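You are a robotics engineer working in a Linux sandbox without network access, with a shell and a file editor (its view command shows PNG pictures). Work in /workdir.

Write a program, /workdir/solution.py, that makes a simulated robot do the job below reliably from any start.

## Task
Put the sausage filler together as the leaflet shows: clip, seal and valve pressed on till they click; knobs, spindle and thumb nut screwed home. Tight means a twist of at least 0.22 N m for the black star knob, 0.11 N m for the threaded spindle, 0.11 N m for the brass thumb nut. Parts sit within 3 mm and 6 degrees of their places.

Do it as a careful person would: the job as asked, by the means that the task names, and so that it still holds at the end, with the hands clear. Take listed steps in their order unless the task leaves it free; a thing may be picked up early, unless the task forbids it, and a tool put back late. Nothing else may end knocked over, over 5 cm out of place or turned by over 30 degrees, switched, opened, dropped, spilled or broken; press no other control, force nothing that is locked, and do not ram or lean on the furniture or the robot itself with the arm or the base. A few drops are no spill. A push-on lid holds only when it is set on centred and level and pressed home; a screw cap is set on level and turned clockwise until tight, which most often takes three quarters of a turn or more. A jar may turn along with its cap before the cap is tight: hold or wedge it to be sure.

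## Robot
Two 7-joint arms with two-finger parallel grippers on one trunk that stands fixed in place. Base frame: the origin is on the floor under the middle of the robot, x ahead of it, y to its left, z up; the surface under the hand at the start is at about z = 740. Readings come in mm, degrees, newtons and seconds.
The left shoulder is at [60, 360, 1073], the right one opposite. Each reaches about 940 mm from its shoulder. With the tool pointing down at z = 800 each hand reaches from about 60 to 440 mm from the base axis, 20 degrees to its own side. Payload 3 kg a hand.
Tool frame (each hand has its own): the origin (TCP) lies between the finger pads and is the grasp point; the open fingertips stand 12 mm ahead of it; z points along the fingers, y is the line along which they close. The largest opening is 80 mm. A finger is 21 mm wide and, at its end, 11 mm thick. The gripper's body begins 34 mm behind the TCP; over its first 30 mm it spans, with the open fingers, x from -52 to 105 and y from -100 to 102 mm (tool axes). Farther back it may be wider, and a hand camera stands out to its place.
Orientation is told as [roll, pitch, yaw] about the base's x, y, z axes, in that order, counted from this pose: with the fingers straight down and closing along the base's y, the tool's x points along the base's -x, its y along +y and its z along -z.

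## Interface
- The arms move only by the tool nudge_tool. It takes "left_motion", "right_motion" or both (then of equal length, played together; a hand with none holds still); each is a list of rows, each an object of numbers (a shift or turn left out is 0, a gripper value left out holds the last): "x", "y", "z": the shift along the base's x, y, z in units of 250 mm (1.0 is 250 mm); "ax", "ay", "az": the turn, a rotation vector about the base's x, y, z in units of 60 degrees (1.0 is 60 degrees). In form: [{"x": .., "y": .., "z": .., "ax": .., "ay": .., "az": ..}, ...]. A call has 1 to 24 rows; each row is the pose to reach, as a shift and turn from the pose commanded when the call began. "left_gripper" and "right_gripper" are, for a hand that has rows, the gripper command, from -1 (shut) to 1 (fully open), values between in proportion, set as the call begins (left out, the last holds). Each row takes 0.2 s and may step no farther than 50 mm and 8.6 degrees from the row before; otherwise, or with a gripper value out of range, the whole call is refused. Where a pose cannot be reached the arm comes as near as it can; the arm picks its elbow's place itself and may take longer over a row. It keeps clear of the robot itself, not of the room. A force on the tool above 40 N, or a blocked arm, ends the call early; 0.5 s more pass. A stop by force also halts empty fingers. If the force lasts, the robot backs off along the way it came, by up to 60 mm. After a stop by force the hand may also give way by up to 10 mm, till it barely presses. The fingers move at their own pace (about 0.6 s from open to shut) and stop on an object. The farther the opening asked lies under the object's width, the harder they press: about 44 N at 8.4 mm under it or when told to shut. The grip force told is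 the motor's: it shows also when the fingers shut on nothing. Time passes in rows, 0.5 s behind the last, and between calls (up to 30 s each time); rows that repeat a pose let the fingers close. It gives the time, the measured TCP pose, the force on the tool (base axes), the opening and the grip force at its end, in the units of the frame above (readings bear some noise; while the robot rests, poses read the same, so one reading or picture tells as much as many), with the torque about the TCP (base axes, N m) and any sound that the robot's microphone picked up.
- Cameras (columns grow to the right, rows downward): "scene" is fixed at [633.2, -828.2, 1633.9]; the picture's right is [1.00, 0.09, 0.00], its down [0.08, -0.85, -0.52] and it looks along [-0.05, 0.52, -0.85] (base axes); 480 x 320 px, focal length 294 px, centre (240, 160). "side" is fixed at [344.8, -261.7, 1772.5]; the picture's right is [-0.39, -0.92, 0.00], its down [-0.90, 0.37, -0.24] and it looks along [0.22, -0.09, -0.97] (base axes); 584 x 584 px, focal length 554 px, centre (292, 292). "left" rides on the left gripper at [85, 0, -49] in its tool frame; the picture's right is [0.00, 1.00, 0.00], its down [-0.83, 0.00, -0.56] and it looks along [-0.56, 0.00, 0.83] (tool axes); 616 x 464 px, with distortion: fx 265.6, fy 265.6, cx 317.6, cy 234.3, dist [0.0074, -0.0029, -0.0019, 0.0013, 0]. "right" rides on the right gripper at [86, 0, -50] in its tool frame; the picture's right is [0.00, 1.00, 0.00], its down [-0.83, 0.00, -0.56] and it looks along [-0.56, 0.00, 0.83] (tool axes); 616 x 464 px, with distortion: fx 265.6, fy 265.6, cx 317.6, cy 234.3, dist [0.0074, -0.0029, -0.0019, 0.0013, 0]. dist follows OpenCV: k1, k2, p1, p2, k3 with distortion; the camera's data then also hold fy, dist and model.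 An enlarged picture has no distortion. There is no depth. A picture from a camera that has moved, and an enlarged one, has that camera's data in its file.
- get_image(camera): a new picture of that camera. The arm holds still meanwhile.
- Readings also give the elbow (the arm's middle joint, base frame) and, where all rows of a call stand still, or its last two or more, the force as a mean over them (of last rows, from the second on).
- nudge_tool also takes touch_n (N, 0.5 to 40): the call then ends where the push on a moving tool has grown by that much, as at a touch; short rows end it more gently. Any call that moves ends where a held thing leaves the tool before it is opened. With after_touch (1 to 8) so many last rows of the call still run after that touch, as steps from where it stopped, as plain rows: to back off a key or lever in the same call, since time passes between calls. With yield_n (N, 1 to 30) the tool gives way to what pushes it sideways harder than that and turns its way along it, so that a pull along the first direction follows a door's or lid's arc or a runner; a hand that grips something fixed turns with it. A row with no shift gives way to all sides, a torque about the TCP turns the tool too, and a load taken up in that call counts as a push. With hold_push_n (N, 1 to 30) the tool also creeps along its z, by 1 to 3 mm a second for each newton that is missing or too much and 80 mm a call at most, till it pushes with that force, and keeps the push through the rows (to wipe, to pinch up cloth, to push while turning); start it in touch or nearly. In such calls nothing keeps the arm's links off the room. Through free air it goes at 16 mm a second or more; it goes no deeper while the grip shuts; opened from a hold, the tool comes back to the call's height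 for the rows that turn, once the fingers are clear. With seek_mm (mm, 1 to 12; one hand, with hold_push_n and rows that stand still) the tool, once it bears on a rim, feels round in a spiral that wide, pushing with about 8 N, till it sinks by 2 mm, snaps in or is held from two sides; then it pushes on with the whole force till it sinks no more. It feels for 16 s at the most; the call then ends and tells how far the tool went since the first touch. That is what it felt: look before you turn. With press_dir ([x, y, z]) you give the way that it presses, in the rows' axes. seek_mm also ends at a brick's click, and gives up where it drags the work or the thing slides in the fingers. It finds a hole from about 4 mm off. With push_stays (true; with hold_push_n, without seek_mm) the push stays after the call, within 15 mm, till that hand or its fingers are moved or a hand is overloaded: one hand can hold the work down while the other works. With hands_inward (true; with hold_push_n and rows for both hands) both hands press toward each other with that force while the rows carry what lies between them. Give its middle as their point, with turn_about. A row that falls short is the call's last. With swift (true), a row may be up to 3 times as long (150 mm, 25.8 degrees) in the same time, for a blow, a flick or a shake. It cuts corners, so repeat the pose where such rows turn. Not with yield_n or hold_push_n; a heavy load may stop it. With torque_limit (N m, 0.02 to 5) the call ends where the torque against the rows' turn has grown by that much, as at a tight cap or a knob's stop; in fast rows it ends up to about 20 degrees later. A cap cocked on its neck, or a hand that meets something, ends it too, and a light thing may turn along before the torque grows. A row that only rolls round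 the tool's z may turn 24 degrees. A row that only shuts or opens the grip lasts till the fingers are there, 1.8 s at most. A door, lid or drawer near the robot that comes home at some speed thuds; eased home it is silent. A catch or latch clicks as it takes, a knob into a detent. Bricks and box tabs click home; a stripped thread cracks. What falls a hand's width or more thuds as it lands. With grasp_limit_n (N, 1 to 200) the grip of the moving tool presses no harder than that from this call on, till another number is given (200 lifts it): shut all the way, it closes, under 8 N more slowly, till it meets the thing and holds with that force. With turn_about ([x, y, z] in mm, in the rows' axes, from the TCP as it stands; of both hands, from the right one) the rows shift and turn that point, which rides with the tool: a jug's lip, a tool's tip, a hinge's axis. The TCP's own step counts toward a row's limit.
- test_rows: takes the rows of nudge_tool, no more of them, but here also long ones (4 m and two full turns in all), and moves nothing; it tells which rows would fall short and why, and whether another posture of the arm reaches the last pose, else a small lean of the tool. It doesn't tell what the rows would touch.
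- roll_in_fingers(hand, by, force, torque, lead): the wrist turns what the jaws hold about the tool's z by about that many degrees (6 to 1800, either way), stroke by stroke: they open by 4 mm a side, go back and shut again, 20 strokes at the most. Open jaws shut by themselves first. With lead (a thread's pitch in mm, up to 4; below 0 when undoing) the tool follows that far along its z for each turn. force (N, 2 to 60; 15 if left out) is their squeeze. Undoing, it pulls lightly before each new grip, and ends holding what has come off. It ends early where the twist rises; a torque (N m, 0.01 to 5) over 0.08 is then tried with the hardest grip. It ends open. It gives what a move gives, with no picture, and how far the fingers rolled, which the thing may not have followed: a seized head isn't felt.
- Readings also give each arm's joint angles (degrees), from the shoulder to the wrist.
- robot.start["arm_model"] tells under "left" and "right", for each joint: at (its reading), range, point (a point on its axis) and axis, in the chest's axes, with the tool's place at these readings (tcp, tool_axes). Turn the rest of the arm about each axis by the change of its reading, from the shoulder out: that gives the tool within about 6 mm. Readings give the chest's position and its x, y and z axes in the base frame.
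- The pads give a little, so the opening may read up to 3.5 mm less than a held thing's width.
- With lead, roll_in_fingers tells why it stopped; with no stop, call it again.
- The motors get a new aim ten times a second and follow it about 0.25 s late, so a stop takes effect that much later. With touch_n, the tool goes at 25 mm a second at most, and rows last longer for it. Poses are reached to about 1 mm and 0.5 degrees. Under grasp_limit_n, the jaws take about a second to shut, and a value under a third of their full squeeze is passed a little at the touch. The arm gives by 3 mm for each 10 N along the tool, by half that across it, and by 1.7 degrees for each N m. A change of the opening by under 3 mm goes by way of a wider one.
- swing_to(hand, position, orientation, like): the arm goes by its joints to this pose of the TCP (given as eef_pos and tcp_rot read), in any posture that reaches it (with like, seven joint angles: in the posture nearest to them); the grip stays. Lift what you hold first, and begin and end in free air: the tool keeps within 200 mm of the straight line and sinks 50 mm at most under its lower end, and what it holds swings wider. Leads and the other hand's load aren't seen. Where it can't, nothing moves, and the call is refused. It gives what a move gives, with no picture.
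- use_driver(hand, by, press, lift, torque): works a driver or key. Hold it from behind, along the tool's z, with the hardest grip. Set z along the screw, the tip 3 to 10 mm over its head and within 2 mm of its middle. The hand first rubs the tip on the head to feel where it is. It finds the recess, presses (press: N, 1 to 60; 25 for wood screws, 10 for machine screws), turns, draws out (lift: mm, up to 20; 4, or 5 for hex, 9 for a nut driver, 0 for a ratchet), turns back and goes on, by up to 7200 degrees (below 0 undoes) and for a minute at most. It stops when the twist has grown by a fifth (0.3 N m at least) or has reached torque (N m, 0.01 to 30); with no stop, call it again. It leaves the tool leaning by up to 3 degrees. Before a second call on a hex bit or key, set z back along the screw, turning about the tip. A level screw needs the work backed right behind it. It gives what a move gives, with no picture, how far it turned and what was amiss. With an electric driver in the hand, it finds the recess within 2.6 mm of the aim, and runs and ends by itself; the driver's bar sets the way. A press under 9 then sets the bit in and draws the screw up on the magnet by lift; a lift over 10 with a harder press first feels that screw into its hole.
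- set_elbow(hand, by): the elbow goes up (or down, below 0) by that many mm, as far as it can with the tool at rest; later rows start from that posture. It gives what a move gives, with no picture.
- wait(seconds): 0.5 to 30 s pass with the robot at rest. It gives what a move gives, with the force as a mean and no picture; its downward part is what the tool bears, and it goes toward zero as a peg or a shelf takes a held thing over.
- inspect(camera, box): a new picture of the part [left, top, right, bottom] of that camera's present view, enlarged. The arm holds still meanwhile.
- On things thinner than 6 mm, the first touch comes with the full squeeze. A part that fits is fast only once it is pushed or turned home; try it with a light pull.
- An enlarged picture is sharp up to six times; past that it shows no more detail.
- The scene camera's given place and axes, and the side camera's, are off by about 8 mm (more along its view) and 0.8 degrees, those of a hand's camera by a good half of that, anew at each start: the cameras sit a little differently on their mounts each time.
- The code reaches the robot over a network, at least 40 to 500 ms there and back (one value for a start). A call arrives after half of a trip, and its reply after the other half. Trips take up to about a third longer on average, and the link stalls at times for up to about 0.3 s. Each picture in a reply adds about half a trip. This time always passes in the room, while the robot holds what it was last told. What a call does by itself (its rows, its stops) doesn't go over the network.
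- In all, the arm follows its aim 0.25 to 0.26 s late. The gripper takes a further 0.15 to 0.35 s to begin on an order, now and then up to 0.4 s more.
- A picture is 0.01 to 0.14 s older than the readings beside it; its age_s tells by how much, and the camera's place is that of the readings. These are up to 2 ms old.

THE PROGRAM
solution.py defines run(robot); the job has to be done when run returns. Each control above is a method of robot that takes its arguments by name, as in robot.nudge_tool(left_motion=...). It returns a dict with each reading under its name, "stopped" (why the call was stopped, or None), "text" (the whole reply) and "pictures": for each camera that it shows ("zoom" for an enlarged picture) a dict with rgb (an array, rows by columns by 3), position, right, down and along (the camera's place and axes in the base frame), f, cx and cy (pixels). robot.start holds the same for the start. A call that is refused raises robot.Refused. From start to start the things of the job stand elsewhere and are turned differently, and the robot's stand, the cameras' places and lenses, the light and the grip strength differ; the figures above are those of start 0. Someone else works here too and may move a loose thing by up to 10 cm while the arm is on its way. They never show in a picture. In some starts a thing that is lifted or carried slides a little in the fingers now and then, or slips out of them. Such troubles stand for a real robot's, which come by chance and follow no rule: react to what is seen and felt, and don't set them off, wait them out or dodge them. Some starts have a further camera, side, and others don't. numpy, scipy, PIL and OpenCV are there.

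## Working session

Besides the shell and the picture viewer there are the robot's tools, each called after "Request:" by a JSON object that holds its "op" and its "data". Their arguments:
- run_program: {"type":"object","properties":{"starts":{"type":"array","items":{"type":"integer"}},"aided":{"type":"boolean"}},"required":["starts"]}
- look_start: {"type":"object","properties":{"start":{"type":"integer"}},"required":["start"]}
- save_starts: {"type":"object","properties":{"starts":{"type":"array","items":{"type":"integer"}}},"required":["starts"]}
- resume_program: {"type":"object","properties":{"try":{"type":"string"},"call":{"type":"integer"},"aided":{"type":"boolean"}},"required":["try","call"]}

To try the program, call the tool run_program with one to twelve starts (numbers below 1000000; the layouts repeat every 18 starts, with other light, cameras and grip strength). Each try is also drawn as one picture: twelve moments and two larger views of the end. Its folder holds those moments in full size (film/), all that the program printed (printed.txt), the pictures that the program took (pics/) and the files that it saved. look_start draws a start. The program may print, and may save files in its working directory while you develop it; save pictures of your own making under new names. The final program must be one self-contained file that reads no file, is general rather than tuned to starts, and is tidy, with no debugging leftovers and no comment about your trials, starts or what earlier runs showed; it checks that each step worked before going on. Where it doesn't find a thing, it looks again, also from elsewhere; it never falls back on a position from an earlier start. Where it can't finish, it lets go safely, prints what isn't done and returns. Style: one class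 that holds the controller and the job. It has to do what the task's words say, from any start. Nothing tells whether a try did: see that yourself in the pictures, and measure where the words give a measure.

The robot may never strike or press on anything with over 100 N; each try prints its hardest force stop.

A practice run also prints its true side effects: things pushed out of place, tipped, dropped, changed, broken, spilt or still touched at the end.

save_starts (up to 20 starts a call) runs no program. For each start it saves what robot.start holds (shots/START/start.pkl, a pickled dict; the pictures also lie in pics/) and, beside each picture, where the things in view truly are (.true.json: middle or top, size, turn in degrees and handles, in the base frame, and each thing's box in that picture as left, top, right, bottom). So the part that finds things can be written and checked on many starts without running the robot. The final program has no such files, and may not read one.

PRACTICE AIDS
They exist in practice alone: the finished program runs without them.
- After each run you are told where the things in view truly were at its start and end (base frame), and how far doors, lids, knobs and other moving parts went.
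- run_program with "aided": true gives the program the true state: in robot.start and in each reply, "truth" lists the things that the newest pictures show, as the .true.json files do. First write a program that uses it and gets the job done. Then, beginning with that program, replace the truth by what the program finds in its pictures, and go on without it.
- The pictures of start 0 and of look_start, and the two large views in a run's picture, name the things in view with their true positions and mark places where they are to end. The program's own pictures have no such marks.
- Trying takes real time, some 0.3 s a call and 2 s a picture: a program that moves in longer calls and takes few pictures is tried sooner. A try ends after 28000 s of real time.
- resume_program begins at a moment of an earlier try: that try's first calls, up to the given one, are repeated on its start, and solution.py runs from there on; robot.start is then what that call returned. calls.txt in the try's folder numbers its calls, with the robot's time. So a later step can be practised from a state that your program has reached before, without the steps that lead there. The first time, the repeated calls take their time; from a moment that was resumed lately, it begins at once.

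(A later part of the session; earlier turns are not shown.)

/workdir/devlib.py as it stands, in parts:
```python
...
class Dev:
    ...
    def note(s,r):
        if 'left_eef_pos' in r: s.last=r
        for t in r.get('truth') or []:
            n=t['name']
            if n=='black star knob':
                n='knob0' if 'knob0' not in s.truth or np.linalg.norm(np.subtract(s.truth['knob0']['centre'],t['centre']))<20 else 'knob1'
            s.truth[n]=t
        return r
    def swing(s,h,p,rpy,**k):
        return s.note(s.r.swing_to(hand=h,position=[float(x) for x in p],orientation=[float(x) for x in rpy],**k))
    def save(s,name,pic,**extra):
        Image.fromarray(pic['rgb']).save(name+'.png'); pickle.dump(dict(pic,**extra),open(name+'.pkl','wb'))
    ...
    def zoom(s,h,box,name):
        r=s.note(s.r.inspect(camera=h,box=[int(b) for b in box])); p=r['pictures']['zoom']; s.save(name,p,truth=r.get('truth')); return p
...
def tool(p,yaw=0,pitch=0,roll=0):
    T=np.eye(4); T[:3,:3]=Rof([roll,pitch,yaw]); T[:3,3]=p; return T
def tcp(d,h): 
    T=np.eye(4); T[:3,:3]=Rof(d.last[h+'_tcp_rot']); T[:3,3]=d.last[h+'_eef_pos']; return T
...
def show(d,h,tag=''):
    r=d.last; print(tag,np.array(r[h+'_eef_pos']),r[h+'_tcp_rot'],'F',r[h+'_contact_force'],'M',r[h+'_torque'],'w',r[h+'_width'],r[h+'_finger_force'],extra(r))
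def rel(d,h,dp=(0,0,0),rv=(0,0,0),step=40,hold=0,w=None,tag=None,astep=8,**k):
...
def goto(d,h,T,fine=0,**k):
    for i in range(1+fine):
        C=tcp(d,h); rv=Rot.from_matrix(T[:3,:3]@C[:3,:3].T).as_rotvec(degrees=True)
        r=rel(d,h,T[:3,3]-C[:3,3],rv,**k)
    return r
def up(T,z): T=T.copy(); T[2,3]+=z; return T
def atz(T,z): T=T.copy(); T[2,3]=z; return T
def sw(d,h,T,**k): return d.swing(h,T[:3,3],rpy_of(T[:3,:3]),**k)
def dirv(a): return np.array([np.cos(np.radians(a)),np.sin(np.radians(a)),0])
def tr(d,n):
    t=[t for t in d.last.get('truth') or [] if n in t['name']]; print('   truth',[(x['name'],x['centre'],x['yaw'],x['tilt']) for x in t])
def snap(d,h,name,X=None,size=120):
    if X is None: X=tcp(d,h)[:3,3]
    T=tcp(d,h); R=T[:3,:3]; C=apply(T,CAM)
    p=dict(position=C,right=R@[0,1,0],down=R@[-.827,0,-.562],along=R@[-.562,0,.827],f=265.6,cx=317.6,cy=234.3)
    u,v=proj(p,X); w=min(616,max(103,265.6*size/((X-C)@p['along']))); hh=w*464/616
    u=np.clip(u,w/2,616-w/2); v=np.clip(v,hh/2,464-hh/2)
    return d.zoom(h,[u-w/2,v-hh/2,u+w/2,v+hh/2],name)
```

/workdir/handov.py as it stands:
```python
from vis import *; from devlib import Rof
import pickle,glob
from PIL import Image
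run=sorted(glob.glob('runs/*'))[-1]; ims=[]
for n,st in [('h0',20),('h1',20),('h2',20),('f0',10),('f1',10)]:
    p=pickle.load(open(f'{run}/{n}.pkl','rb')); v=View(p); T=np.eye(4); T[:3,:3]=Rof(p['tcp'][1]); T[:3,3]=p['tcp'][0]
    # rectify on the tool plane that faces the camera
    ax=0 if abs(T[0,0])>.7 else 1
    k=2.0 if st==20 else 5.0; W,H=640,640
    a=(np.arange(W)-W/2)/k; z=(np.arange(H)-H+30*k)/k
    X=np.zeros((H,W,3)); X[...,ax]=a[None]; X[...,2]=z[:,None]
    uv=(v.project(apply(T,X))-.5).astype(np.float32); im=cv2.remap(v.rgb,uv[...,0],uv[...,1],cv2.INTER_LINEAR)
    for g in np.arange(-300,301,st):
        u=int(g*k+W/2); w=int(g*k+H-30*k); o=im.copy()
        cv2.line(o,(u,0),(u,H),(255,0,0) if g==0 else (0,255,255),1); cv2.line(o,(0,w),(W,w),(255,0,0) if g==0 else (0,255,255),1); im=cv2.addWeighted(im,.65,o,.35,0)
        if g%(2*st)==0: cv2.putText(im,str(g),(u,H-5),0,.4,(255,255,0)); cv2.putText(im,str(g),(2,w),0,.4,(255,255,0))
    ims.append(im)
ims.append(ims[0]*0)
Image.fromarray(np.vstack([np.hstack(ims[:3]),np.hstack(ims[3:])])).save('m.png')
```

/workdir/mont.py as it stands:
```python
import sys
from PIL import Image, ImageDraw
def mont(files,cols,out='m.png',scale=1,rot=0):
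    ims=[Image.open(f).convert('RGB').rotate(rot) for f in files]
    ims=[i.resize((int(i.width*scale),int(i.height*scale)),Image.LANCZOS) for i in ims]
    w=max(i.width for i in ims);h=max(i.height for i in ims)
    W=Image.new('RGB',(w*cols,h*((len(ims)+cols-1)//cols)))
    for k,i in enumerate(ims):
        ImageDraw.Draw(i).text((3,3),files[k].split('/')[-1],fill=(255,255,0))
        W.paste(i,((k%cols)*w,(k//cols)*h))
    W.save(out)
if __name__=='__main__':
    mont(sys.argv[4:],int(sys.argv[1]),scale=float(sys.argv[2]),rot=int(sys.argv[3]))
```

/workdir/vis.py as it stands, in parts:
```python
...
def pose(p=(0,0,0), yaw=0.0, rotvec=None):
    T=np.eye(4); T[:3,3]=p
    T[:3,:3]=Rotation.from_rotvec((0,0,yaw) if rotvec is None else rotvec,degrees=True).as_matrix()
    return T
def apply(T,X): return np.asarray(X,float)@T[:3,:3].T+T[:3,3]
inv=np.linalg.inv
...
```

```bash
cd /workdir; cat $(ls -d runs/* | tail -1)/printed.txt | head -30
```

```text
(0, 0, 0) [-0.1  0.3 -0.2] [0.0, -0.1, 0.3] [0.5, -0.6, 0.4] [400.1, 400.0, 1100.1] [0.2, -0.0, 1072.8] 4.8
(0, 0, 0) [-0.1  0.3 -0.2] [0.0, -0.1, 0.3] [0.8, -0.4, 0.5] [400.1, 400.0, 1100.1] [0.2, -0.0, 1072.8] 5.8
(0.3, 0, 0) [-0.4  0.3 -0.2] [0.0, -0.1, 0.3] [0.4, 0.8, 0.2] [400.1, 400.0, 1100.1] [0.2, -0.0, 1072.8] 6.7
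(0.3, 0, 0) [-0.7  0.3 -0.2] [0.0, -0.1, 0.3] [1.1, 1.4, -0.1] [400.1, 400.0, 1100.1] [0.2, -0.0, 1072.8] 7.8
(0.3, 0, 0) [-0.3  0.4 -1. ] [0.0, -0.1, 0.3] [0.4, 0.3, 0.1] [400.0, 400.1, 1100.2] [0.1, -0.0, 1072.8] 8.7
(0, 0, -1) [0.4 0.4 0.4] [0.0, -0.1, 0.3] [0.3, -0.8, 0.4] [400.0, 400.2, 1100.1] [0.2, -0.0, 1072.8] 9.7
(0, 0, -1) [1.  1.1 0.6] [0.0, -0.1, 0.3] [-0.2, -0.6, 0.7] [400.0, 400.1, 1100.1] [0.2, -0.0, 1072.8] 10.7
(0, 0, -1) [1.6 0.3 0.4] [0.0, -0.1, 0.3] [-0.5, 1.1, 0.4] [400.0, 400.1, 1100.1] [0.2, -0.0, 1072.8] 11.6
(100, 0, 0) [-0.3  1.4 -1.4] [0.0, 0.1, 0.1] [0.0, 0.7, 0.0] [399.8, 400.4, 1100.1] [0.0, 0.1, 1072.8] 13.0
(0, 0, 0) [-0.7  1.2 -1.8] [0.1, -0.1, 0.1] [0.2, 0.6, -0.2] [400.0, 400.2, 1100.1] [0.2, -0.0, 1072.8] 14.0
(0, 150, 0) [ 1.  -1.3 -1.2] [-0.2, -0.1, 0.0] [0.1, -0.8, 0.1] [399.9, 399.9, 1100.2] [0.1, -0.3, 1072.8] 15.6
(0, 0, 0) [-0.1  0.2 -2.2] [0.0, -0.1, 0.0] [-0.4, 0.1, 0.0] [400.0, 399.8, 1100.2] [0.2, -0.0, 1072.8] 16.6
(0, 0, 50) [ 2.7 -1.  -0.9] [0.0, -0.1, 0.0] [0.7, -0.1, -0.3] [400.1, 399.9, 1100.1] [0.4, -0.0, 1072.8] 17.7
(-150, 0, 0) [-0.8  1.8 -1.7] [0.0, -0.3, 0.0] [0.7, 0.0, 0.3] [400.2, 399.8, 1100.1] [0.5, -0.0, 1072.8] 19.2
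(0, -300, 0) [ 1.3 -4.6 -2.3] [0.2, 0.0, 0.2] [-0.2, 0.4, 0.5] [399.9, 400.1, 1100.1] [0.2, 0.2, 1072.8] 21.7
(0, 1, 0) [ 0.6 -2.7 -1.8] [0.0, -0.1, 0.1] [-0.1, 0.3, -0.3] [400.0, 399.9, 1100.2] [0.2, -0.0, 1072.8] 22.7
(0, 1, 0) [ 1.2 -0.9 -0.6] [0.0, 0.0, 0.1] [0.4, 0.7, -0.4] [399.9, 399.9, 1100.2] [0.2, -0.0, 1072.8] 23.7
(200, 0, 0) [-0.5  0.4 -2.1] [0.0, 0.0, 0.0] [-0.3, -0.4, -0.6] [400.1, 400.2, 1100.1] [0.5, -0.0, 1072.8] 25.6
(0, 0, 0) [-0.8  0.3 -1.6] [0.0, -0.1, 0.1] [-0.1, -0.4, 0.3] [399.9, 399.9, 1100.2] [0.2, -0.0, 1072.8] 26.6
at post [ 669.5 -302.2  874.5] [0.0, -0.1, 0.0] F [0.6, -0.3, 0.6] M [-0.01, 0.02, -0.01] w 40.1 0.0 
at post [ 669.8 -300.5  876.7] [0.0, -0.1, 0.1] F [-0.6, -0.2, 0.0] M [0.0, 0.01, 0.01] w 40.1 0.1 
shut [ 669.7 -301.   876.6] [0.2, 0.4, -0.1] F [-0.6, -2.6, 0.2] M [-0.1, -0.05, -0.03] w 13.4 26.3 
lift [ 669.7 -300.9  876.6] [0.2, 0.4, -0.1] F [0.0, -3.6, -3.4] M [0.02, 0.02, 0.01] w 13.4 25.5 
lift [ 669.7 -300.9  876.6] [0.2, 0.5, 0.0] F [-1.8, -2.3, -5.1] M [-0.08, -0.03, -0.08] w 13.4 25.6 
lift [ 670.  -301.   876.7] [-0.1, 0.5, 0.1] F [-3.1, -2.5, -8.9] M [-0.09, 0.03, 0.02] w 13.4 25.9 
lift [ 670.4 -300.   879.9] [-0.1, 0.5, 0.1] F [-1.1, -2.9, -12.3] M [-0.05, 0.03, 0.04] w 13.4 25.8 
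down [ 670.3 -300.2  879.7] [0.0, 0.5, 0.1] F [-5.3, -4.0, 2.2] M [-0.09, 0.08, 0.02] w 13.4 25.7 
drag [ 679.  -301.7  879.1] [0.0, 0.5, 0.0] F [-9.1, -7.0, 6.6] M [-0.04, 0.09, 0.03] w 13.4 26.1 
drag [ 690.7 -299.7  881.5] [0.0, 0.2, 0.0] F [-10.0, -3.9, 8.8] M [-0.08, 0.1, 0.05] w 13.4 26.2 
drag [ 699.9 -300.6  881.9] [0.0, 0.1, 0.1] F [-8.8, -3.6, 8.3] M [-0.08, 0.12, 0.05] w 13.4 25.5 
```

```bash
cd /workdir; cat > solution.py <<'E'
import sys; sys.path.insert(0,'/workdir')
from devlib import *
def run(robot):
    d=Dev(robot); h='right'
    d.swing('left',[400,400,1100],[0,0,0])
    cmd=np.array([550,-250,1000.]); sw(d,h,tool(cmd))
    def e(): return ' '.join('%.1f'%x for x in tcp(d,h)[:3,3]-cmd)
    for mode,step in [('wait',40),('rows',40),('rows',5)]:
      for dp in [(100,0,0),(0,-100,0),(0,0,-60),(-100,100,60)]:
        cmd+=dp; rel(d,h,dp,step=step); o=[e()]
        for i in range(5):
            if mode=='wait': d.note(robot.wait(seconds=1))
            else: rel(d,h,hold=2)
            o.append(e())
        print(mode,step,dp,' | '.join(o))
    # eased profile
    for dp in [(100,0,0),(0,-100,0),(0,0,-60),(-100,100,60),(3,0,0),(0,3,0),(0,0,-3),(-1,0,0),(0,-1,0)]:
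        cmd+=dp; s=[.15,.4,.65,.85,.95,.985,1,1,1,1]
        d.note(robot.nudge_tool(right_motion=[dict(zip('xyz',[x*k/250 for x in dp])) for k in s])); o=[e()]
        for i in range(2): rel(d,h,hold=2); o.append(e())
        print('ease',dp,' | '.join(o))
E
```

```text
(no output)
```

Request:
{"op": "run_program", "data": {"starts": [7]}}

```text
start 7: the program ran to its end; ended at 179 s after 102 calls; force stops 0; side effects: none; picture: runs/008_start7/film.png
truly, at the start (base frame, mm): green filler base middle [675.0, -225.0, 819.0], turned -90.0 degrees; filled steel barrel middle [703.0, 25.0, 790.0], turned 4.0 degrees; white nozzle middle [421.0, -156.0, 754.0], turned 110.0 degrees; white piston middle [502.0, 88.0, 760.0], turned 149.0 degrees; green bridge bar middle [492.0, -372.0, 747.0], turned -74.0 degrees; crank middle [604.0, -63.0, 762.0], turned -106.0 degrees; red nozzle clip middle [524.0, -220.0, 764.0], turned -41.0 degrees; orange seal ring middle [460.0, -27.0, 744.0], turned -10.0 degrees; blue air valve middle [644.0, -441.0, 781.0], turned -104.0 degrees; black star knob middle [399.0, -507.0, 753.0], turned 161.0 degrees; black star knob middle [570.0, -328.0, 753.0], turned -69.0 degrees; threaded spindle middle [694.0, -454.0, 803.0], turned -104.0 degrees; brass thumb nut middle [394.0, -309.0, 751.0], turned -32.0 degrees; spindle block middle [673.0, -448.0, 757.0], turned -104.0 degrees; three-armed crown middle [453.0, 235.0, 749.0], turned -90.0 degrees
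truly, at the end (base frame, mm): green filler base middle [675.0, -225.0, 819.0], turned -90.0 degrees; filled steel barrel middle [703.0, 25.0, 790.0], turned 4.0 degrees; white nozzle middle [421.0, -156.0, 754.0], turned 110.0 degrees; white piston middle [502.0, 88.0, 760.0], turned 149.0 degrees; green bridge bar middle [492.0, -372.0, 747.0], turned -74.0 degrees; crank middle [604.0, -63.0, 762.0], turned -106.0 degrees; red nozzle clip middle [524.0, -220.0, 764.0], turned -41.0 degrees; orange seal ring middle [460.0, -27.0, 744.0], turned -10.0 degrees; blue air valve middle [644.0, -441.0, 781.0], turned -104.0 degrees; black star knob middle [399.0, -507.0, 753.0], turned 161.0 degrees; black star knob middle [570.0, -328.0, 753.0], turned -69.0 degrees; threaded spindle middle [694.0, -454.0, 803.0], turned -104.0 degrees; brass thumb nut middle [394.0, -309.0, 751.0], turned -32.0 degrees; steel skewer middle [428.0, 400.0, 823.0], turned -90.0 degrees; steel skewer middle [428.0, 355.0, 823.0], turned -90.0 degrees; spindle block middle [673.0, -448.0, 757.0], turned -104.0 degrees
wait 40 (100, 0, 0) 1.2 2.9 -2.2 | 1.1 2.8 -2.3 | 1.1 2.8 -2.3 | 1.1 2.8 -2.3 | 1.1 2.8 -2.2 | 1.1 2.8 -2.3
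wait 40 (0, -100, 0) -0.6 0.6 0.3 | -0.6 0.7 0.2 | -0.6 0.7 0.2 | -0.6 0.7 0.2 | -0.6 0.7 0.2 | -0.6 0.7 0.2
wait 40 (0, 0, -60) -0.8 2.9 0.0 | -0.8 2.7 0.4 | -0.8 2.8 0.4 | -0.8 2.7 0.4 | -0.8 2.7 0.4 | -0.8 2.7 0.4
wait 40 (-100, 100, 60) 2.4 1.6 1.4 | 2.8 1.5 1.7 | 2.8 1.5 1.7 | 2.8 1.5 1.7 | 2.8 1.5 1.7 | 2.8 1.5 1.7
rows 40 (100, 0, 0) 0.4 -0.1 0.3 | 0.1 -0.1 0.7 | 0.1 -0.1 0.7 | 0.1 -0.1 0.7 | 0.1 -0.1 0.7 | 0.1 0.0 0.7
rows 40 (0, -100, 0) 1.2 0.5 -1.3 | -1.0 -1.7 -1.1 | -1.0 -1.7 -1.1 | -1.0 -1.7 -1.1 | -1.0 -1.7 -1.1 | -1.0 -1.7 -1.1
rows 40 (0, 0, -60) 1.2 0.3 -0.5 | 1.0 0.1 -0.4 | 1.0 0.1 -0.5 | 1.0 0.1 -0.5 | 1.0 0.1 -0.5 | 1.0 0.1 -0.5
rows 40 (-100, 100, 60) 2.6 1.1 -0.3 | 3.1 1.0 -0.1 | 3.1 1.0 -0.1 | 3.1 1.0 -0.1 | 3.1 1.0 -0.1 | 3.1 1.0 -0.1
rows 5 (100, 0, 0) -1.2 0.0 0.9 | -1.3 -0.3 0.8 | -1.3 -0.3 0.8 | -1.3 -0.3 0.8 | -1.3 -0.3 0.8 | -1.3 -0.3 0.8
rows 5 (0, -100, 0) 0.6 -2.0 1.8 | 0.5 -1.9 1.8 | 0.5 -1.9 1.8 | 0.5 -1.9 1.8 | 0.5 -1.9 1.8 | 0.5 -1.9 1.8
rows 5 (0, 0, -60) 0.2 -0.3 1.2 | 0.2 -0.3 1.5 | 0.2 -0.4 1.5 | 0.2 -0.4 1.5 | 0.2 -0.3 1.5 | 0.2 -0.4 1.5
rows 5 (-100, 100, 60) 0.6 0.1 -1.2 | 0.6 -0.1 -1.3 | 0.6 -0.1 -1.3 | 0.6 -0.1 -1.3 | 0.6 -0.1 -1.3 | 0.6 -0.1 -1.3
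ease (100, 0, 0) 0.1 1.7 0.1 | 0.1 1.7 0.1 | 0.1 1.7 0.1
ease (0, -100, 0) 1.0 0.3 -0.1 | 1.0 0.3 -0.1 | 1.0 0.3 -0.1
ease (0, 0, -60) -1.0 1.0 0.8 | -1.0 1.1 0.8 | -1.0 1.1 0.8
ease (-100, 100, 60) 0.1 -1.5 0.9 | 0.1 -1.5 0.9 | 0.1 -1.5 0.9
ease (3, 0, 0) 0.9 0.4 0.0 | 0.9 0.3 0.0 | 0.9 0.4 0.0
ease (0, 3, 0) -0.1 -1.0 0.5 | -0.1 -1.0 0.5 | -0.1 -1.0 0.5
ease (0, 0, -3) 0.3 0.5 1.5 | 0.3 0.5 1.5 | 0.3 0.5 1.5
ease (-1, 0, 0) 0.3 0.9 0.4 | 0.3 0.9 0.4 | 0.3 0.9 0.4
ease (0, -1, 0) -1.3 0.5 -0.1 | -1.3 0.6 0.0 | -1.3 0.6 0.0
```

```bash
cd /workdir; cat > solution.py <<'E'
import sys; sys.path.insert(0,'/workdir')
from devlib import *
def run(robot):
    d=Dev(robot); h='right'
    d.swing('left',[400,400,1100],[0,0,0])
    B=pose((675-5.5,-225,740),-90)
    T=tool(apply(B,(0,0,31)),-45)
    sw(d,h,atz(T,1000)); rel(d,h,hold=3,w=40); goto(d,h,atz(T,930),fine=1,step=20,tag='above'); goto(d,h,atz(T,790),step=20,fine=1,tag='in')
    rel(d,h,(0,0,-30),step=3,touch_n=5,tag='touch'); rel(d,h,(0,0,2.5),tag='up')
    rel(d,h,hold=5,w=80,tag='spread'); 
    snap(d,h,'a',size=200); tr(d,'base')
    for i in range(3): rel(d,h,rv=(0,0,20),astep=3,tag='turn');
    snap(d,h,'b',size=300); tr(d,'base')
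    for i in range(2): rel(d,h,(0,30,0),step=5,hold=0,tag='drag');
    snap(d,h,'c',size=300); tr(d,'base')
    rel(d,h,hold=3,w=40); rel(d,h,(0,0,180))
E
```

```text
(no output)
```

Request:
{"op": "run_program", "data": {"starts": [7], "aided": true}}

```text
start 7: the program ran to its end; ended at 34 s after 20 calls; force stops 4, the hardest at 40 N; side effects: none; picture: runs/009_start7/film.png
truly, at the start (base frame, mm): green filler base middle [675.0, -225.0, 819.0], turned -90.0 degrees; filled steel barrel middle [703.0, 25.0, 790.0], turned 4.0 degrees; white nozzle middle [421.0, -156.0, 754.0], turned 110.0 degrees; white piston middle [502.0, 88.0, 760.0], turned 149.0 degrees; green bridge bar middle [492.0, -372.0, 747.0], turned -74.0 degrees; crank middle [604.0, -63.0, 762.0], turned -106.0 degrees; red nozzle clip middle [524.0, -220.0, 764.0], turned -41.0 degrees; orange seal ring middle [460.0, -27.0, 744.0], turned -10.0 degrees; blue air valve middle [644.0, -441.0, 781.0], turned -104.0 degrees; black star knob middle [399.0, -507.0, 753.0], turned 161.0 degrees; black star knob middle [570.0, -328.0, 753.0], turned -69.0 degrees; threaded spindle middle [694.0, -454.0, 803.0], turned -104.0 degrees; brass thumb nut middle [394.0, -309.0, 751.0], turned -32.0 degrees; spindle block middle [673.0, -448.0, 757.0], turned -104.0 degrees; three-armed crown middle [453.0, 235.0, 749.0], turned -90.0 degrees
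truly, at the end (base frame, mm): green filler base middle [672.0, -234.0, 819.0], turned -62.0 degrees; filled steel barrel middle [703.0, 25.0, 790.0], turned 4.0 degrees; white nozzle middle [421.0, -156.0, 754.0], turned 110.0 degrees; white piston middle [502.0, 88.0, 760.0], turned 149.0 degrees; green bridge bar middle [492.0, -372.0, 747.0], turned -74.0 degrees; crank middle [604.0, -63.0, 762.0], turned -106.0 degrees; red nozzle clip middle [524.0, -220.0, 764.0], turned -41.0 degrees; orange seal ring middle [460.0, -27.0, 744.0], turned -10.0 degrees; blue air valve middle [644.0, -441.0, 781.0], turned -104.0 degrees; black star knob middle [399.0, -507.0, 753.0], turned 161.0 degrees; black star knob middle [570.0, -328.0, 753.0], turned -69.0 degrees; threaded spindle middle [694.0, -454.0, 803.0], turned -104.0 degrees; brass thumb nut middle [394.0, -309.0, 751.0], turned -32.0 degrees; steel skewer middle [428.0, 400.0, 823.0], turned -90.0 degrees; steel skewer middle [428.0, 355.0, 823.0], turned -90.0 degrees; sausage filler leaflet middle [898.0, -226.0, 873.0], turned -89.0 degrees
01] w 39.9 0.1 
above [ 669.9 -223.7  930.5] [-0.2, 0.2, -45.0] F [-0.5, -0.4, 0.4] M [0.03, 0.01, -0.02] w 39.9 0.1 
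in [ 673.7 -223.2  834.1] [-0.1, 0.6, -45.6] F [0.3, -0.4, 0.3] M [0.02, 0.02, 0.0] w 39.9 0.0 stops so far: 1, the hardest at 40 N | stopped in row 8 (right hand): the force on the tool passed its limit at 40 N (the readings are from after the stop); the commanded pose is now the measured one
in [ 674.2 -223.   827.5] [0.5, -0.8, -47.4] F [-1.1, -0.4, -0.3] M [-0.05, 0.0, 0.03] w 39.9 0.0 stops so far: 2, the hardest at 40 N | stopped in row 3 (right hand): the force on the tool passed its limit at 40 N (the readings are from after the stop); the commanded pose is now the measured one
touch [ 674.3 -223.3  827.2] [0.6, -0.8, -47.4] F [-1.2, 2.2, 0.9] M [-0.14, -0.09, -0.15] w 39.9 0.0 stops so far: 2, the hardest at 40 N | stopped in row 3 (right hand): the force on the tool changed by as much as was asked; the commanded pose now lies on the row's line, as far along as the tool got
up [ 675.8 -221.9  830.1] [0.8, -0.5, -47.1] F [-1.9, 1.7, 0.1] M [-0.1, -0.11, -0.07] w 39.9 0.1 stops so far: 2, the hardest at 40 N
spread [ 676.  -222.3  830. ] [0.7, -0.7, -47.1] F [-0.8, 1.9, -0.3] M [-0.13, -0.05, -0.04] w 79.9 0.0 stops so far: 2, the hardest at 40 N
   truth [('green filler base', [675.0, -225.0, 819.0], -90.0, 0)]
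turn [ 675.2 -224.5  836.3] [0.3, -1.6, -30.2] F [-4.5, -2.0, 12.4] M [-0.64, -0.36, -1.74] w 79.9 0.1 stops so far: 2, the hardest at 40 N
turn [ 676.3 -225.2  838.9] [-0.5, -1.9, -23.6] F [-3.6, 1.5, 4.1] M [-0.52, -0.29, -0.25] w 79.9 0.0 stops so far: 3, the hardest at 40 N | stopped in row 5 (right hand): the force on the tool passed its limit at 40 N (the readings are from after the stop); the commanded pose is now the measured one
turn [ 678.8 -222.7  846.1] [-0.9, -2.5, -7.3] F [-2.0, 1.2, 1.2] M [-0.11, -0.1, -0.2] w 79.9 0.0 stops so far: 4, the hardest at 40 N | stopped in row 7 (right hand): the force on the tool passed its limit at 40 N (the readings are from after the stop); the commanded pose is now the measured one
   truth [('green filler base', [672.0, -234.0, 819.0], -62.0, 0)]
drag [ 680.  -191.8  846.3] [-0.7, -2.4, -6.9] F [1.0, -1.0, -0.2] M [0.03, 0.0, 0.0] w 79.9 0.1 stops so far: 4, the hardest at 40 N
drag [ 677.8 -162.   846.4] [-0.7, -2.4, -6.9] F [0.3, 0.2, -1.1] M [0.0, -0.01, 0.0] w 79.9 0.1 stops so far: 4, the hardest at 40 N
   truth [('green filler base', [672.0, -234.0, 819.0], -62.0, 0)]
```

```bash
cd /workdir; cat > solution.py <<'E'
import sys; sys.path.insert(0,'/workdir')
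from devlib import *
def run(robot):
    d=Dev(robot); h='right'
    d.swing('left',[480,200,1100],[0,-56,-90])
    r=d.swing('right',[480,-200,1040],[0,0,-90])
    r=robot.nudge_tool(right_motion=[{}]*3,right_gripper=-1)
    q=r['right_eef_pos'],r['right_tcp_rot']
    p=d.zoom('left',[150,60,470,300],f'h0'); d.save(f'h0',p,tcp=q)
    d.swing('left',[400,400,1100],[0,0,0])
    B=pose((675-5.5,-225,740),-90)
    T=tool(apply(B,(0,0,31)),-62)
    sw(d,h,atz(T,1000)); rel(d,h,hold=3,w=40); goto(d,h,atz(T,930),fine=1,step=20); goto(d,h,atz(T,790),step=10,fine=1,tag='in')
    rel(d,h,(0,0,-30),step=3,touch_n=5,tag='touch'); rel(d,h,(0,0,2.5),tag='up')
    rel(d,h,hold=5,w=80,tag='spread'); 
    snap(d,h,'a',size=200); tr(d,'base')
    for i in range(3): rel(d,h,rv=(0,0,20),astep=3,tag='turn');
    snap(d,h,'b',size=300); tr(d,'base')
    for i in range(2): rel(d,h,(0,30,0),step=5,hold=0,tag='drag');
    snap(d,h,'c',size=300); tr(d,'base')
    rel(d,h,hold=3,w=40); rel(d,h,(0,0,180),step=10)
E
```

```text
(no output)
```

Request:
{"op": "run_program", "data": {"starts": [7], "aided": true}}

```text
start 7: the program ran to its end; ended at 52 s after 24 calls; force stops 2, the hardest at 40 N; side effects: none; picture: runs/010_start7/film.png
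truly, at the start (base frame, mm): green filler base middle [675.0, -225.0, 819.0], turned -90.0 degrees; filled steel barrel middle [703.0, 25.0, 790.0], turned 4.0 degrees; white nozzle middle [421.0, -156.0, 754.0], turned 110.0 degrees; white piston middle [502.0, 88.0, 760.0], turned 149.0 degrees; green bridge bar middle [492.0, -372.0, 747.0], turned -74.0 degrees; crank middle [604.0, -63.0, 762.0], turned -106.0 degrees; red nozzle clip middle [524.0, -220.0, 764.0], turned -41.0 degrees; orange seal ring middle [460.0, -27.0, 744.0], turned -10.0 degrees; blue air valve middle [644.0, -441.0, 781.0], turned -104.0 degrees; black star knob middle [399.0, -507.0, 753.0], turned 161.0 degrees; black star knob middle [570.0, -328.0, 753.0], turned -69.0 degrees; threaded spindle middle [694.0, -454.0, 803.0], turned -104.0 degrees; brass thumb nut middle [394.0, -309.0, 751.0], turned -32.0 degrees; spindle block middle [673.0, -448.0, 757.0], turned -104.0 degrees; three-armed crown middle [453.0, 235.0, 749.0], turned -90.0 degrees
truly, at the end (base frame, mm): green filler base middle [672.0, -219.0, 819.0], turned -50.0 degrees; filled steel barrel middle [703.0, 25.0, 790.0], turned 4.0 degrees; white nozzle middle [421.0, -156.0, 754.0], turned 110.0 degrees; white piston middle [502.0, 88.0, 760.0], turned 149.0 degrees; green bridge bar middle [492.0, -372.0, 747.0], turned -74.0 degrees; crank middle [604.0, -63.0, 762.0], turned -106.0 degrees; red nozzle clip middle [524.0, -220.0, 764.0], turned -41.0 degrees; orange seal ring middle [460.0, -27.0, 744.0], turned -10.0 degrees; blue air valve middle [644.0, -441.0, 781.0], turned -104.0 degrees; black star knob middle [570.0, -328.0, 753.0], turned -69.0 degrees; threaded spindle middle [694.0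, -454.0, 803.0], turned -104.0 degrees; brass thumb nut middle [394.0, -309.0, 751.0], turned -32.0 degrees; sausage filler leaflet middle [898.0, -226.0, 873.0], turned -89.0 degrees; steel skewer middle [428.0, 400.0, 823.0], turned -90.0 degrees; steel skewer middle [428.0, 355.0, 823.0], turned -90.0 degrees; spindle block middle [673.0, -448.0, 757.0], turned -104.0 degrees
in [ 673.  -226.2  792.6] [0.1, 0.3, -61.8] F [-0.1, -0.6, 0.2] M [0.02, -0.01, 0.01] w 40.1 0.1 
in [ 670.5 -225.6  789.6] [0.2, -0.2, -61.9] F [0.5, 0.2, 1.1] M [-0.01, -0.02, 0.01] w 40.1 0.1 
touch [ 669.1 -223.7  771.7] [0.0, -0.2, -61.8] F [-0.5, 0.6, 0.4] M [0.0, 0.02, 0.02] w 40.1 0.2 stopped in row 8 (right hand): the force on the tool changed by as much as was asked; the commanded pose now lies on the row's line, as far along as the tool got
up [ 668.4 -223.3  774.8] [0.1, -0.2, -61.9] F [-0.5, -0.7, -0.1] M [-0.01, 0.01, 0.01] w 40.1 0.1 
spread [ 669.6 -221.5  775.5] [0.3, -0.2, -62.0] F [5.5, 1.3, 0.1] M [0.04, -0.08, -0.05] w 51.6 0.0 
   truth [('green filler base', [674.0, -225.0, 819.0], -90.0, 0)]
turn [ 669.9 -226.3  775.9] [-0.6, -0.3, -53.3] F [-1.3, -1.5, -0.3] M [0.07, 0.02, 0.15] w 52.5 0.2 stops so far: 1, the hardest at 40 N | stopped in row 6 (right hand): the force on the tool passed its limit at 40 N (the readings are from after the stop); the commanded pose is now the measured one
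turn [ 669.7 -226.6  776.6] [-0.5, -1.0, -36.1] F [-2.1, -3.6, 4.8] M [0.04, -0.36, -1.21] w 52.5 0.0 stops so far: 1, the hardest at 40 N
turn [ 670.8 -225.7  777.5] [-0.5, -0.7, -16.5] F [1.4, -3.9, 5.9] M [0.11, -0.23, -1.45] w 52.4 0.1 stops so far: 1, the hardest at 40 N
   truth [('green filler base', [673.0, -224.0, 819.0], -53.0, 0)]
drag [ 671.7 -220.   780.4] [0.3, 0.0, -15.5] F [-0.8, 2.1, 2.0] M [0.06, -0.19, -0.15] w 52.4 0.4 stops so far: 2, the hardest at 40 N | stopped in row 5 (right hand): the force on the tool passed its limit at 40 N (the readings are from after the stop); the commanded pose is now the measured one
drag [ 675.  -193.7  780.9] [1.4, 1.7, -15.3] F [8.8, -11.6, 0.3] M [0.99, 0.84, 0.27] w 52.3 0.0 stops so far: 2, the hardest at 40 N
   truth [('green filler base', [674.0, -222.0, 819.0], -51.0, 0)]
```

```bash
cd /workdir; sed -i "s/for n,st in .*/for n,st in [('h0',20)]:/; s/^ims.append(ims\[0\]\*0)//; s/^Image.fromarray.*/Image.fromarray(np.hstack([ims[0][-462:],np.array(Image.open(run+'\/a.png')),np.array(Image.open(run+'\/c.png'))][:]) if 0 else ims[0][200:]).save('h.png')/" handov.py; python3 handov.py; R=$(ls -d runs/* | tail -1); python3 mont.py 3 0.9 0 h.png $R/a.png $R/c.png
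```

```text
(no output)
```

View /workdir/m.png

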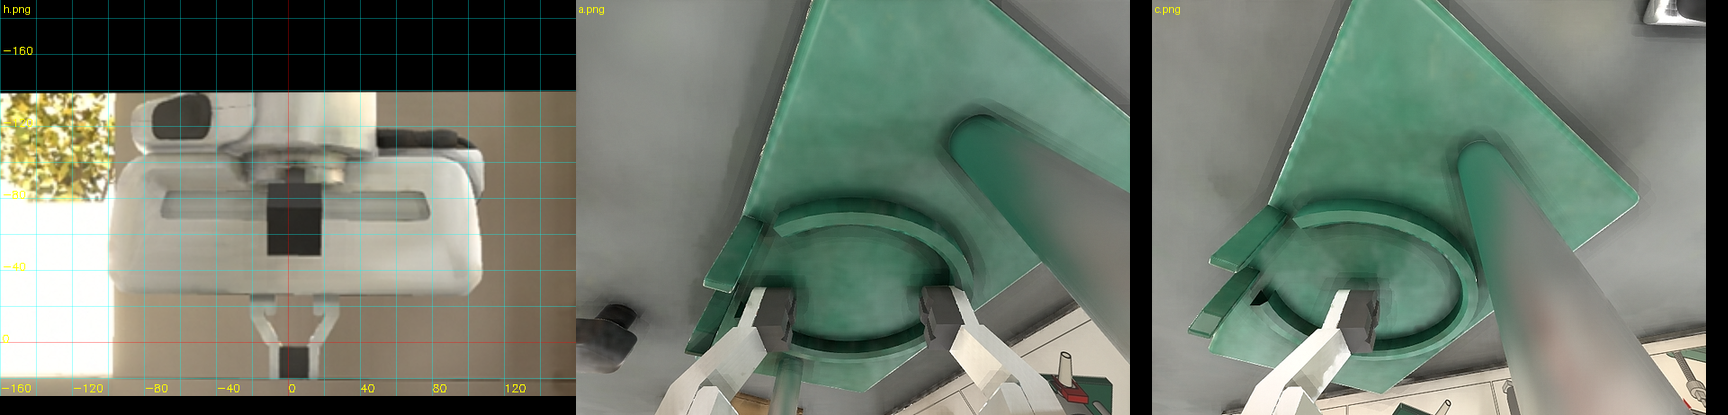

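```bash
cd /workdir; cat > solution.py <<'E'
import sys; sys.path.insert(0,'/workdir')
from devlib import *
def run(robot):
    d=Dev(robot); h='right'
    d.swing('left',[400,400,1100],[0,0,0])
    post=np.array([669.5,-150,898])
    rel(d,h,hold=3,w=0)
    for ang in [0,22,45,68,90,112,135,158,180,-158,-135,-112,-90,-68,-45,-22]:
        # post lies at bearing ang in the tool's xy
        out=[]
        for head in (0,-25,25,-50):
            yaw=(head+180+ang+100)%360-100
            if -85<yaw<215: break
        for r in (35,50,65,80,95,115):
            T=tool(post-r*dirv(head),yaw)
            if r==35: sw(d,h,atz(T,940))
            goto(d,h,atz(T,880),step=25); goto(d,h,atz(T,875),step=25)
            z=tcp(d,h)[2,3]
            rr=d.note(robot.nudge_tool(right_motion=[{'z':-(z-778)*i/20/250} for i in range(1,21)],touch_n=3))
            C=tcp(d,h); q=apply(inv(C),post)
            out.append(f"({q[0]:.0f},{q[1]:.0f}):{-q[2]:.0f}{'' if rr['stopped'] else '+'}")
            rel(d,h,(0,0,880-C[2,3]),step=25)
        rel(d,h,(0,0,60))
        print(ang,' '.join(out))
E
```

```text
(no output)
```

Request:
{"op": "run_program", "data": {"starts": [7], "aided": true}}

```text
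start 7: the program ran to its end; ended at 652 s after 418 calls; force stops 0; side effects: none; picture: runs/011_start7/film.png
truly, at the start (base frame, mm): green filler base middle [675.0, -225.0, 819.0], turned -90.0 degrees; filled steel barrel middle [703.0, 25.0, 790.0], turned 4.0 degrees; white nozzle middle [421.0, -156.0, 754.0], turned 110.0 degrees; white piston middle [502.0, 88.0, 760.0], turned 149.0 degrees; green bridge bar middle [492.0, -372.0, 747.0], turned -74.0 degrees; crank middle [604.0, -63.0, 762.0], turned -106.0 degrees; red nozzle clip middle [524.0, -220.0, 764.0], turned -41.0 degrees; orange seal ring middle [460.0, -27.0, 744.0], turned -10.0 degrees; blue air valve middle [644.0, -441.0, 781.0], turned -104.0 degrees; black star knob middle [399.0, -507.0, 753.0], turned 161.0 degrees; black star knob middle [570.0, -328.0, 753.0], turned -69.0 degrees; threaded spindle middle [694.0, -454.0, 803.0], turned -104.0 degrees; brass thumb nut middle [394.0, -309.0, 751.0], turned -32.0 degrees; spindle block middle [673.0, -448.0, 757.0], turned -104.0 degrees; three-armed crown middle [453.0, 235.0, 749.0], turned -90.0 degrees
truly, at the end (base frame, mm): green filler base middle [675.0, -225.0, 819.0], turned -90.0 degrees; filled steel barrel middle [703.0, 25.0, 790.0], turned 4.0 degrees; white nozzle middle [421.0, -156.0, 754.0], turned 110.0 degrees; white piston middle [502.0, 88.0, 760.0], turned 149.0 degrees; green bridge bar middle [492.0, -372.0, 747.0], turned -74.0 degrees; crank middle [604.0, -63.0, 762.0], turned -106.0 degrees; red nozzle clip middle [524.0, -220.0, 764.0], turned -41.0 degrees; orange seal ring middle [460.0, -27.0, 744.0], turned -10.0 degrees; blue air valve middle [644.0, -441.0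, 781.0], turned -104.0 degrees; black star knob middle [399.0, -507.0, 753.0], turned 161.0 degrees; black star knob middle [570.0, -328.0, 753.0], turned -69.0 degrees; threaded spindle middle [694.0, -454.0, 803.0], turned -104.0 degrees; brass thumb nut middle [394.0, -309.0, 751.0], turned -32.0 degrees; steel skewer middle [428.0, 400.0, 823.0], turned -90.0 degrees; steel skewer middle [428.0, 355.0, 823.0], turned -90.0 degrees; steel skewer middle [428.0, 445.0, 823.0], turned -90.0 degrees
0 (31,0):34 (51,-0):79 (65,1):74 (80,-1):58 (94,0):49 (113,-0):67
22 (33,14):35 (47,19):62 (60,24):105 (76,29):119+ (83,37):122+ (109,45):119+
45 (23,22):34 (37,34):41 (46,44):46 (56,55):61 (67,68):101 (80,78):119+
68 (13,34):27 (19,48):26 (24,61):28 (27,75):33 (37,89):48 (42,106):120+
90 (1,33):27 (1,51):23 (1,63):24 (0,79):28 (1,96):33 (-2,116):81
112 (-13,32):28 (-20,48):26 (-25,60):27 (-29,75):32 (-37,87):44 (-43,109):121+
135 (-25,24):34 (-37,35):38 (-48,44):44 (-55,56):57 (-64,67):121+ (-82,82):120+
158 (-35,14):33 (-45,16):47 (-62,26):116 (-73,31):122+ (-90,35):120+ (-109,40):121+
180 (-34,0):34 (-53,-1):45 (-66,1):121+ (-82,1):119+ (-96,-4):122+ (-113,-3):122+
-158 (-32,-14):35 (-45,-19):44 (-60,-26):121+ (-78,-27):121+ (-88,-38):119+ (-105,-43):119+
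-135 (-25,-23):34 (-34,-36):34 (-46,-47):54 (-54,-58):68 (-70,-66):122+ (-80,-81):120+
-112 (-12,-32):35 (-17,-45):32 (-25,-59):34 (-29,-74):35 (-35,-87):35 (-42,-106):120+
-90 (0,-34):33 (0,-50):31 (0,-65):31 (1,-79):34 (2,-95):34 (-0,-114):98
-68 (11,-35):33 (18,-46):33 (26,-60):34 (32,-73):34 (37,-86):54 (44,-103):118+
-45 (25,-24):33 (33,-32):35 (44,-45):52 (55,-56):68 (68,-64):121+ (84,-81):121+
-22 (30,-14):34 (43,-17):72 (61,-27):119+ (74,-30):119+ (89,-35):119+ (106,-47):119+
```

```bash
cd /workdir; cat >> devlib.py <<'E'
def settle(d,h,T,tol=0.7,n=8,**k):
    for i in range(n):
        C=tcp(d,h); e=T[:3,3]-C[:3,3]; rv=Rot.from_matrix(T[:3,:3]@C[:3,:3].T).as_rotvec(degrees=True)
        if np.linalg.norm(e[:2])<tol and abs(e[2])<1.5*tol and np.linalg.norm(rv)<.5: break
        rel(d,h,e*(1 if np.linalg.norm(e)>5 else .7),rv,step=15,hold=1,**k)
    return i
def travel(d,h,T,z=1020,w=None):
    C=tcp(d,h)
    if C[2,3]<z-5: goto(d,h,atz(C,z),step=25)
    goto(d,h,atz(T,z),w=w)
def pick(d,h,T,w,z=1020,**k):
    travel(d,h,T,z,w); goto(d,h,up(T,25),step=25); settle(d,h,up(T,20)); goto(d,h,T,step=7); settle(d,h,T)
    rel(d,h,hold=5,w=0,tag='grip',**k)
def TT(d,n,dy=0,dx=0):
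    t=[t for k,t in d.truth.items() if n in k][0]; T=pose((*t['centre'][:2],740),t['yaw']); return T@pose((dx,dy,0))
E
cat > solution.py <<'E'
import sys; sys.path.insert(0,'/workdir')
from devlib import *
def run(robot):
    d=Dev(robot); h='right'
    d.swing('left',[300,500,1100],[0,0,0])
    B=TT(d,'base',-5.5); yaw=-92
    T=B@tool((-75,0,158-26),180)
    pick(d,h,T,36)
    rel(d,h,(0,0,8),step=3,hold=2,tag='lift')
    snap(d,h,'a',size=300); tr(d,'base')
    def pivot(a):
        C=tcp(d,h); piv=apply(C,(0,0,0)); 
        q=apply(B,(85,0,0))-C[:3,3]
        rows=[{'az':a/60*i/20} for i in range(1,21)]
        d.note(robot.nudge_tool(right_motion=rows,turn_about=[float(q[0]),float(q[1]),0])); show(d,h,'pivot')
    for a in (20,20,-40):
        pivot(a); snap(d,h,'b',size=300); tr(d,'base')
    rel(d,h,(0,30,0),step=4,tag='pull');snap(d,h,'b',size=300); tr(d,'base')
    rel(d,h,(0,-30,0),step=4,tag='push');snap(d,h,'b',size=300); tr(d,'base')
    rel(d,h,(0,0,-8),step=3,hold=2,tag='down'); rel(d,h,hold=3,w=36); rel(d,h,(0,0,60),step=15);snap(d,h,'b',size=300); tr(d,'base')
    B=TT(d,'base',-5.5)
    A=TT(d,'barrel',12.3); G=tool((0,39.5,92),180)
    pick(d,h,A@G,24)
    rel(d,h,(0,0,30),step=8,hold=3,tag='lifted'); snap(d,h,'c',size=200); tr(d,'barrel')
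    travel(d,h,B@G); snap(d,h,'d',size=200); tr(d,'barrel')
    T=up(B@G,18); goto(d,h,up(T,25),step=15); settle(d,h,up(T,22)); snap(d,h,'e',apply(B,(0,0,30)),size=200); tr(d,'barrel')
    rel(d,h,(0,0,-28),step=2,touch_n=8,tag='touch'); print(T[:3,3])
    snap(d,h,'f',apply(B,(0,0,30)),size=200); tr(d,'barrel')
E
```

```text
(no output)
```

Request:
{"op": "run_program", "data": {"starts": [4], "aided": true}}

```text
start 4: the program ran to its end; ended at 83 s after 56 calls; force stops 12, the hardest at 50 N; side effects: none; picture: runs/012_start4/film.png
truly, at the start (base frame, mm): green filler base middle [655.0, -135.0, 819.0], turned -92.0 degrees; filled steel barrel middle [626.0, 86.0, 790.0], turned -161.0 degrees; white nozzle middle [480.0, -177.0, 754.0], turned 98.0 degrees; white piston middle [357.0, 84.0, 760.0], turned -1.0 degrees; green bridge bar middle [378.0, -417.0, 747.0], turned -114.0 degrees; crank middle [598.0, -562.0, 762.0], turned -27.0 degrees; red nozzle clip middle [719.0, -333.0, 764.0], turned 108.0 degrees; orange seal ring middle [460.0, 133.0, 744.0], turned 25.0 degrees; blue air valve middle [522.0, -314.0, 781.0], turned -108.0 degrees; black star knob middle [426.0, -73.0, 753.0], turned -1.0 degrees; black star knob middle [518.0, -53.0, 753.0], turned -99.0 degrees; threaded spindle middle [572.0, -330.0, 803.0], turned -108.0 degrees; brass thumb nut middle [405.0, -256.0, 751.0], turned -111.0 degrees; spindle block middle [551.0, -324.0, 757.0], turned -108.0 degrees; black crown knob middle [498.0, 315.0, 753.0], turned -90.0 degrees; three-armed crown middle [403.0, 285.0, 749.0], turned -90.0 degrees
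truly, at the end (base frame, mm): green filler base middle [643.0, -114.0, 819.0], turned -103.0 degrees; filled steel barrel middle [626.0, 86.0, 790.0], turned -161.0 degrees; white nozzle middle [480.0, -177.0, 754.0], turned 98.0 degrees; white piston middle [357.0, 84.0, 760.0], turned -1.0 degrees; green bridge bar middle [378.0, -417.0, 747.0], turned -114.0 degrees; crank middle [598.0, -562.0, 762.0], turned -27.0 degrees; red nozzle clip middle [719.0, -333.0, 764.0], turned 108.0 degrees; orange seal ring middle [460.0, 133.0, 744.0], turned 25.0 degrees; blue air valve middle [522.0, -314.0, 781.0], turned -108.0 degrees; black star knob middle [426.0, -73.0, 753.0], turned -1.0 degrees; black star knob middle [515.0, -49.0, 753.0], turned -100.0 degrees; threaded spindle middle [572.0, -330.0, 803.0], turned -108.0 degrees; brass thumb nut middle [405.0, -256.0, 751.0], turned -111.0 degrees; sausage filler leaflet middle [846.0, -69.0, 873.0], turned -90.0 degrees; spindle block middle [551.0, -324.0, 757.0], turned -108.0 degrees; steel skewer middle [378.0, 495.0, 823.0], turned -90.0 degrees
 the commanded pose is now the measured one
 [649.5  37.2 859.5] [-3.4, -0.3, 18.8] F [1.1, 0.5, 1.0] M [0.01, 0.02, -0.06] w 23.9 0.1 stops so far: 7, the hardest at 50 N | stopped in row 3 (right hand): the force on the tool passed its limit at 45 N (the readings are from after the stop); the commanded pose is now the measured one
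 [649.9  38.7 860.1] [-3.3, -0.6, 18.6] F [0.8, -0.3, 0.5] M [0.01, 0.08, 0.0] w 23.9 0.1 stops so far: 8, the hardest at 50 N | stopped in row 3 (right hand): the force on the tool passed its limit at 43 N (the readings are from after the stop); the commanded pose is now the measured one
 [650.3  39.1 860.1] [-3.2, -0.7, 19.0] F [0.4, -0.3, 0.3] M [0.04, 0.03, -0.04] w 23.9 0.1 stops so far: 9, the hardest at 50 N | stopped in row 3 (right hand): the force on the tool passed its limit at 42 N (the readings are from after the stop); the commanded pose is now the measured one
 [650.1  37.3 860.2] [-3.9, -0.1, 19.3] F [0.7, -1.3, 0.8] M [0.04, 0.05, 0.01] w 23.9 0.1 stops so far: 10, the hardest at 50 N | stopped in row 3 (right hand): the force on the tool passed its limit at 44 N (the readings are from after the stop); the commanded pose is now the measured one
 [650.7  38.8 860.4] [-3.1, -0.6, 19.2] F [1.5, -0.8, 1.6] M [-0.11, 0.06, 0.08] w 23.9 0.1 stops so far: 11, the hardest at 50 N | stopped in row 3 (right hand): the force on the tool passed its limit at 42 N (the readings are from after the stop); the commanded pose is now the measured one
 [652.2  37.5 860.8] [-3.7, 0.0, 19.4] F [1.3, -0.6, 0.0] M [0.07, 0.05, 0.0] w 23.9 0.1 stops so far: 12, the hardest at 50 N | stopped in row 3 (right hand): the force on the tool passed its limit at 40 N (the readings are from after the stop); the commanded pose is now the measured one
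grip [651.6  39.9 859.9] [-2.9, -0.5, 19.4] F [0.3, -0.2, 1.1] M [-0.05, -0.02, 0.01] w 0.0 23.8 stops so far: 12, the hardest at 50 N
lifted [649.9  38.6 890.3] [-2.8, -0.7, 19.5] F [-0.5, 0.7, 0.4] M [-0.02, 0.01, -0.01] w 0.0 24.0 stops so far: 12, the hardest at 50 N
   truth [('filled steel barrel', [626.0, 86.0, 790.0], -161.0, 0)]
   truth [('filled steel barrel', [626.0, 86.0, 790.0], -161.0, 0)]
   truth [('filled steel barrel', [626.0, 86.0, 790.0], -161.0, 0)]
touch [ 675.7 -122.3  845.3] [-0.1, -0.2, 77.2] F [-0.8, -0.4, 0.3] M [-0.01, 0.0, 0.03] w 0.0 23.9 stops so far: 12, the hardest at 50 N
[ 676.13 -121.65  850.  ]
   truth [('filled steel barrel', [626.0, 86.0, 790.0], -161.0, 0)]
```

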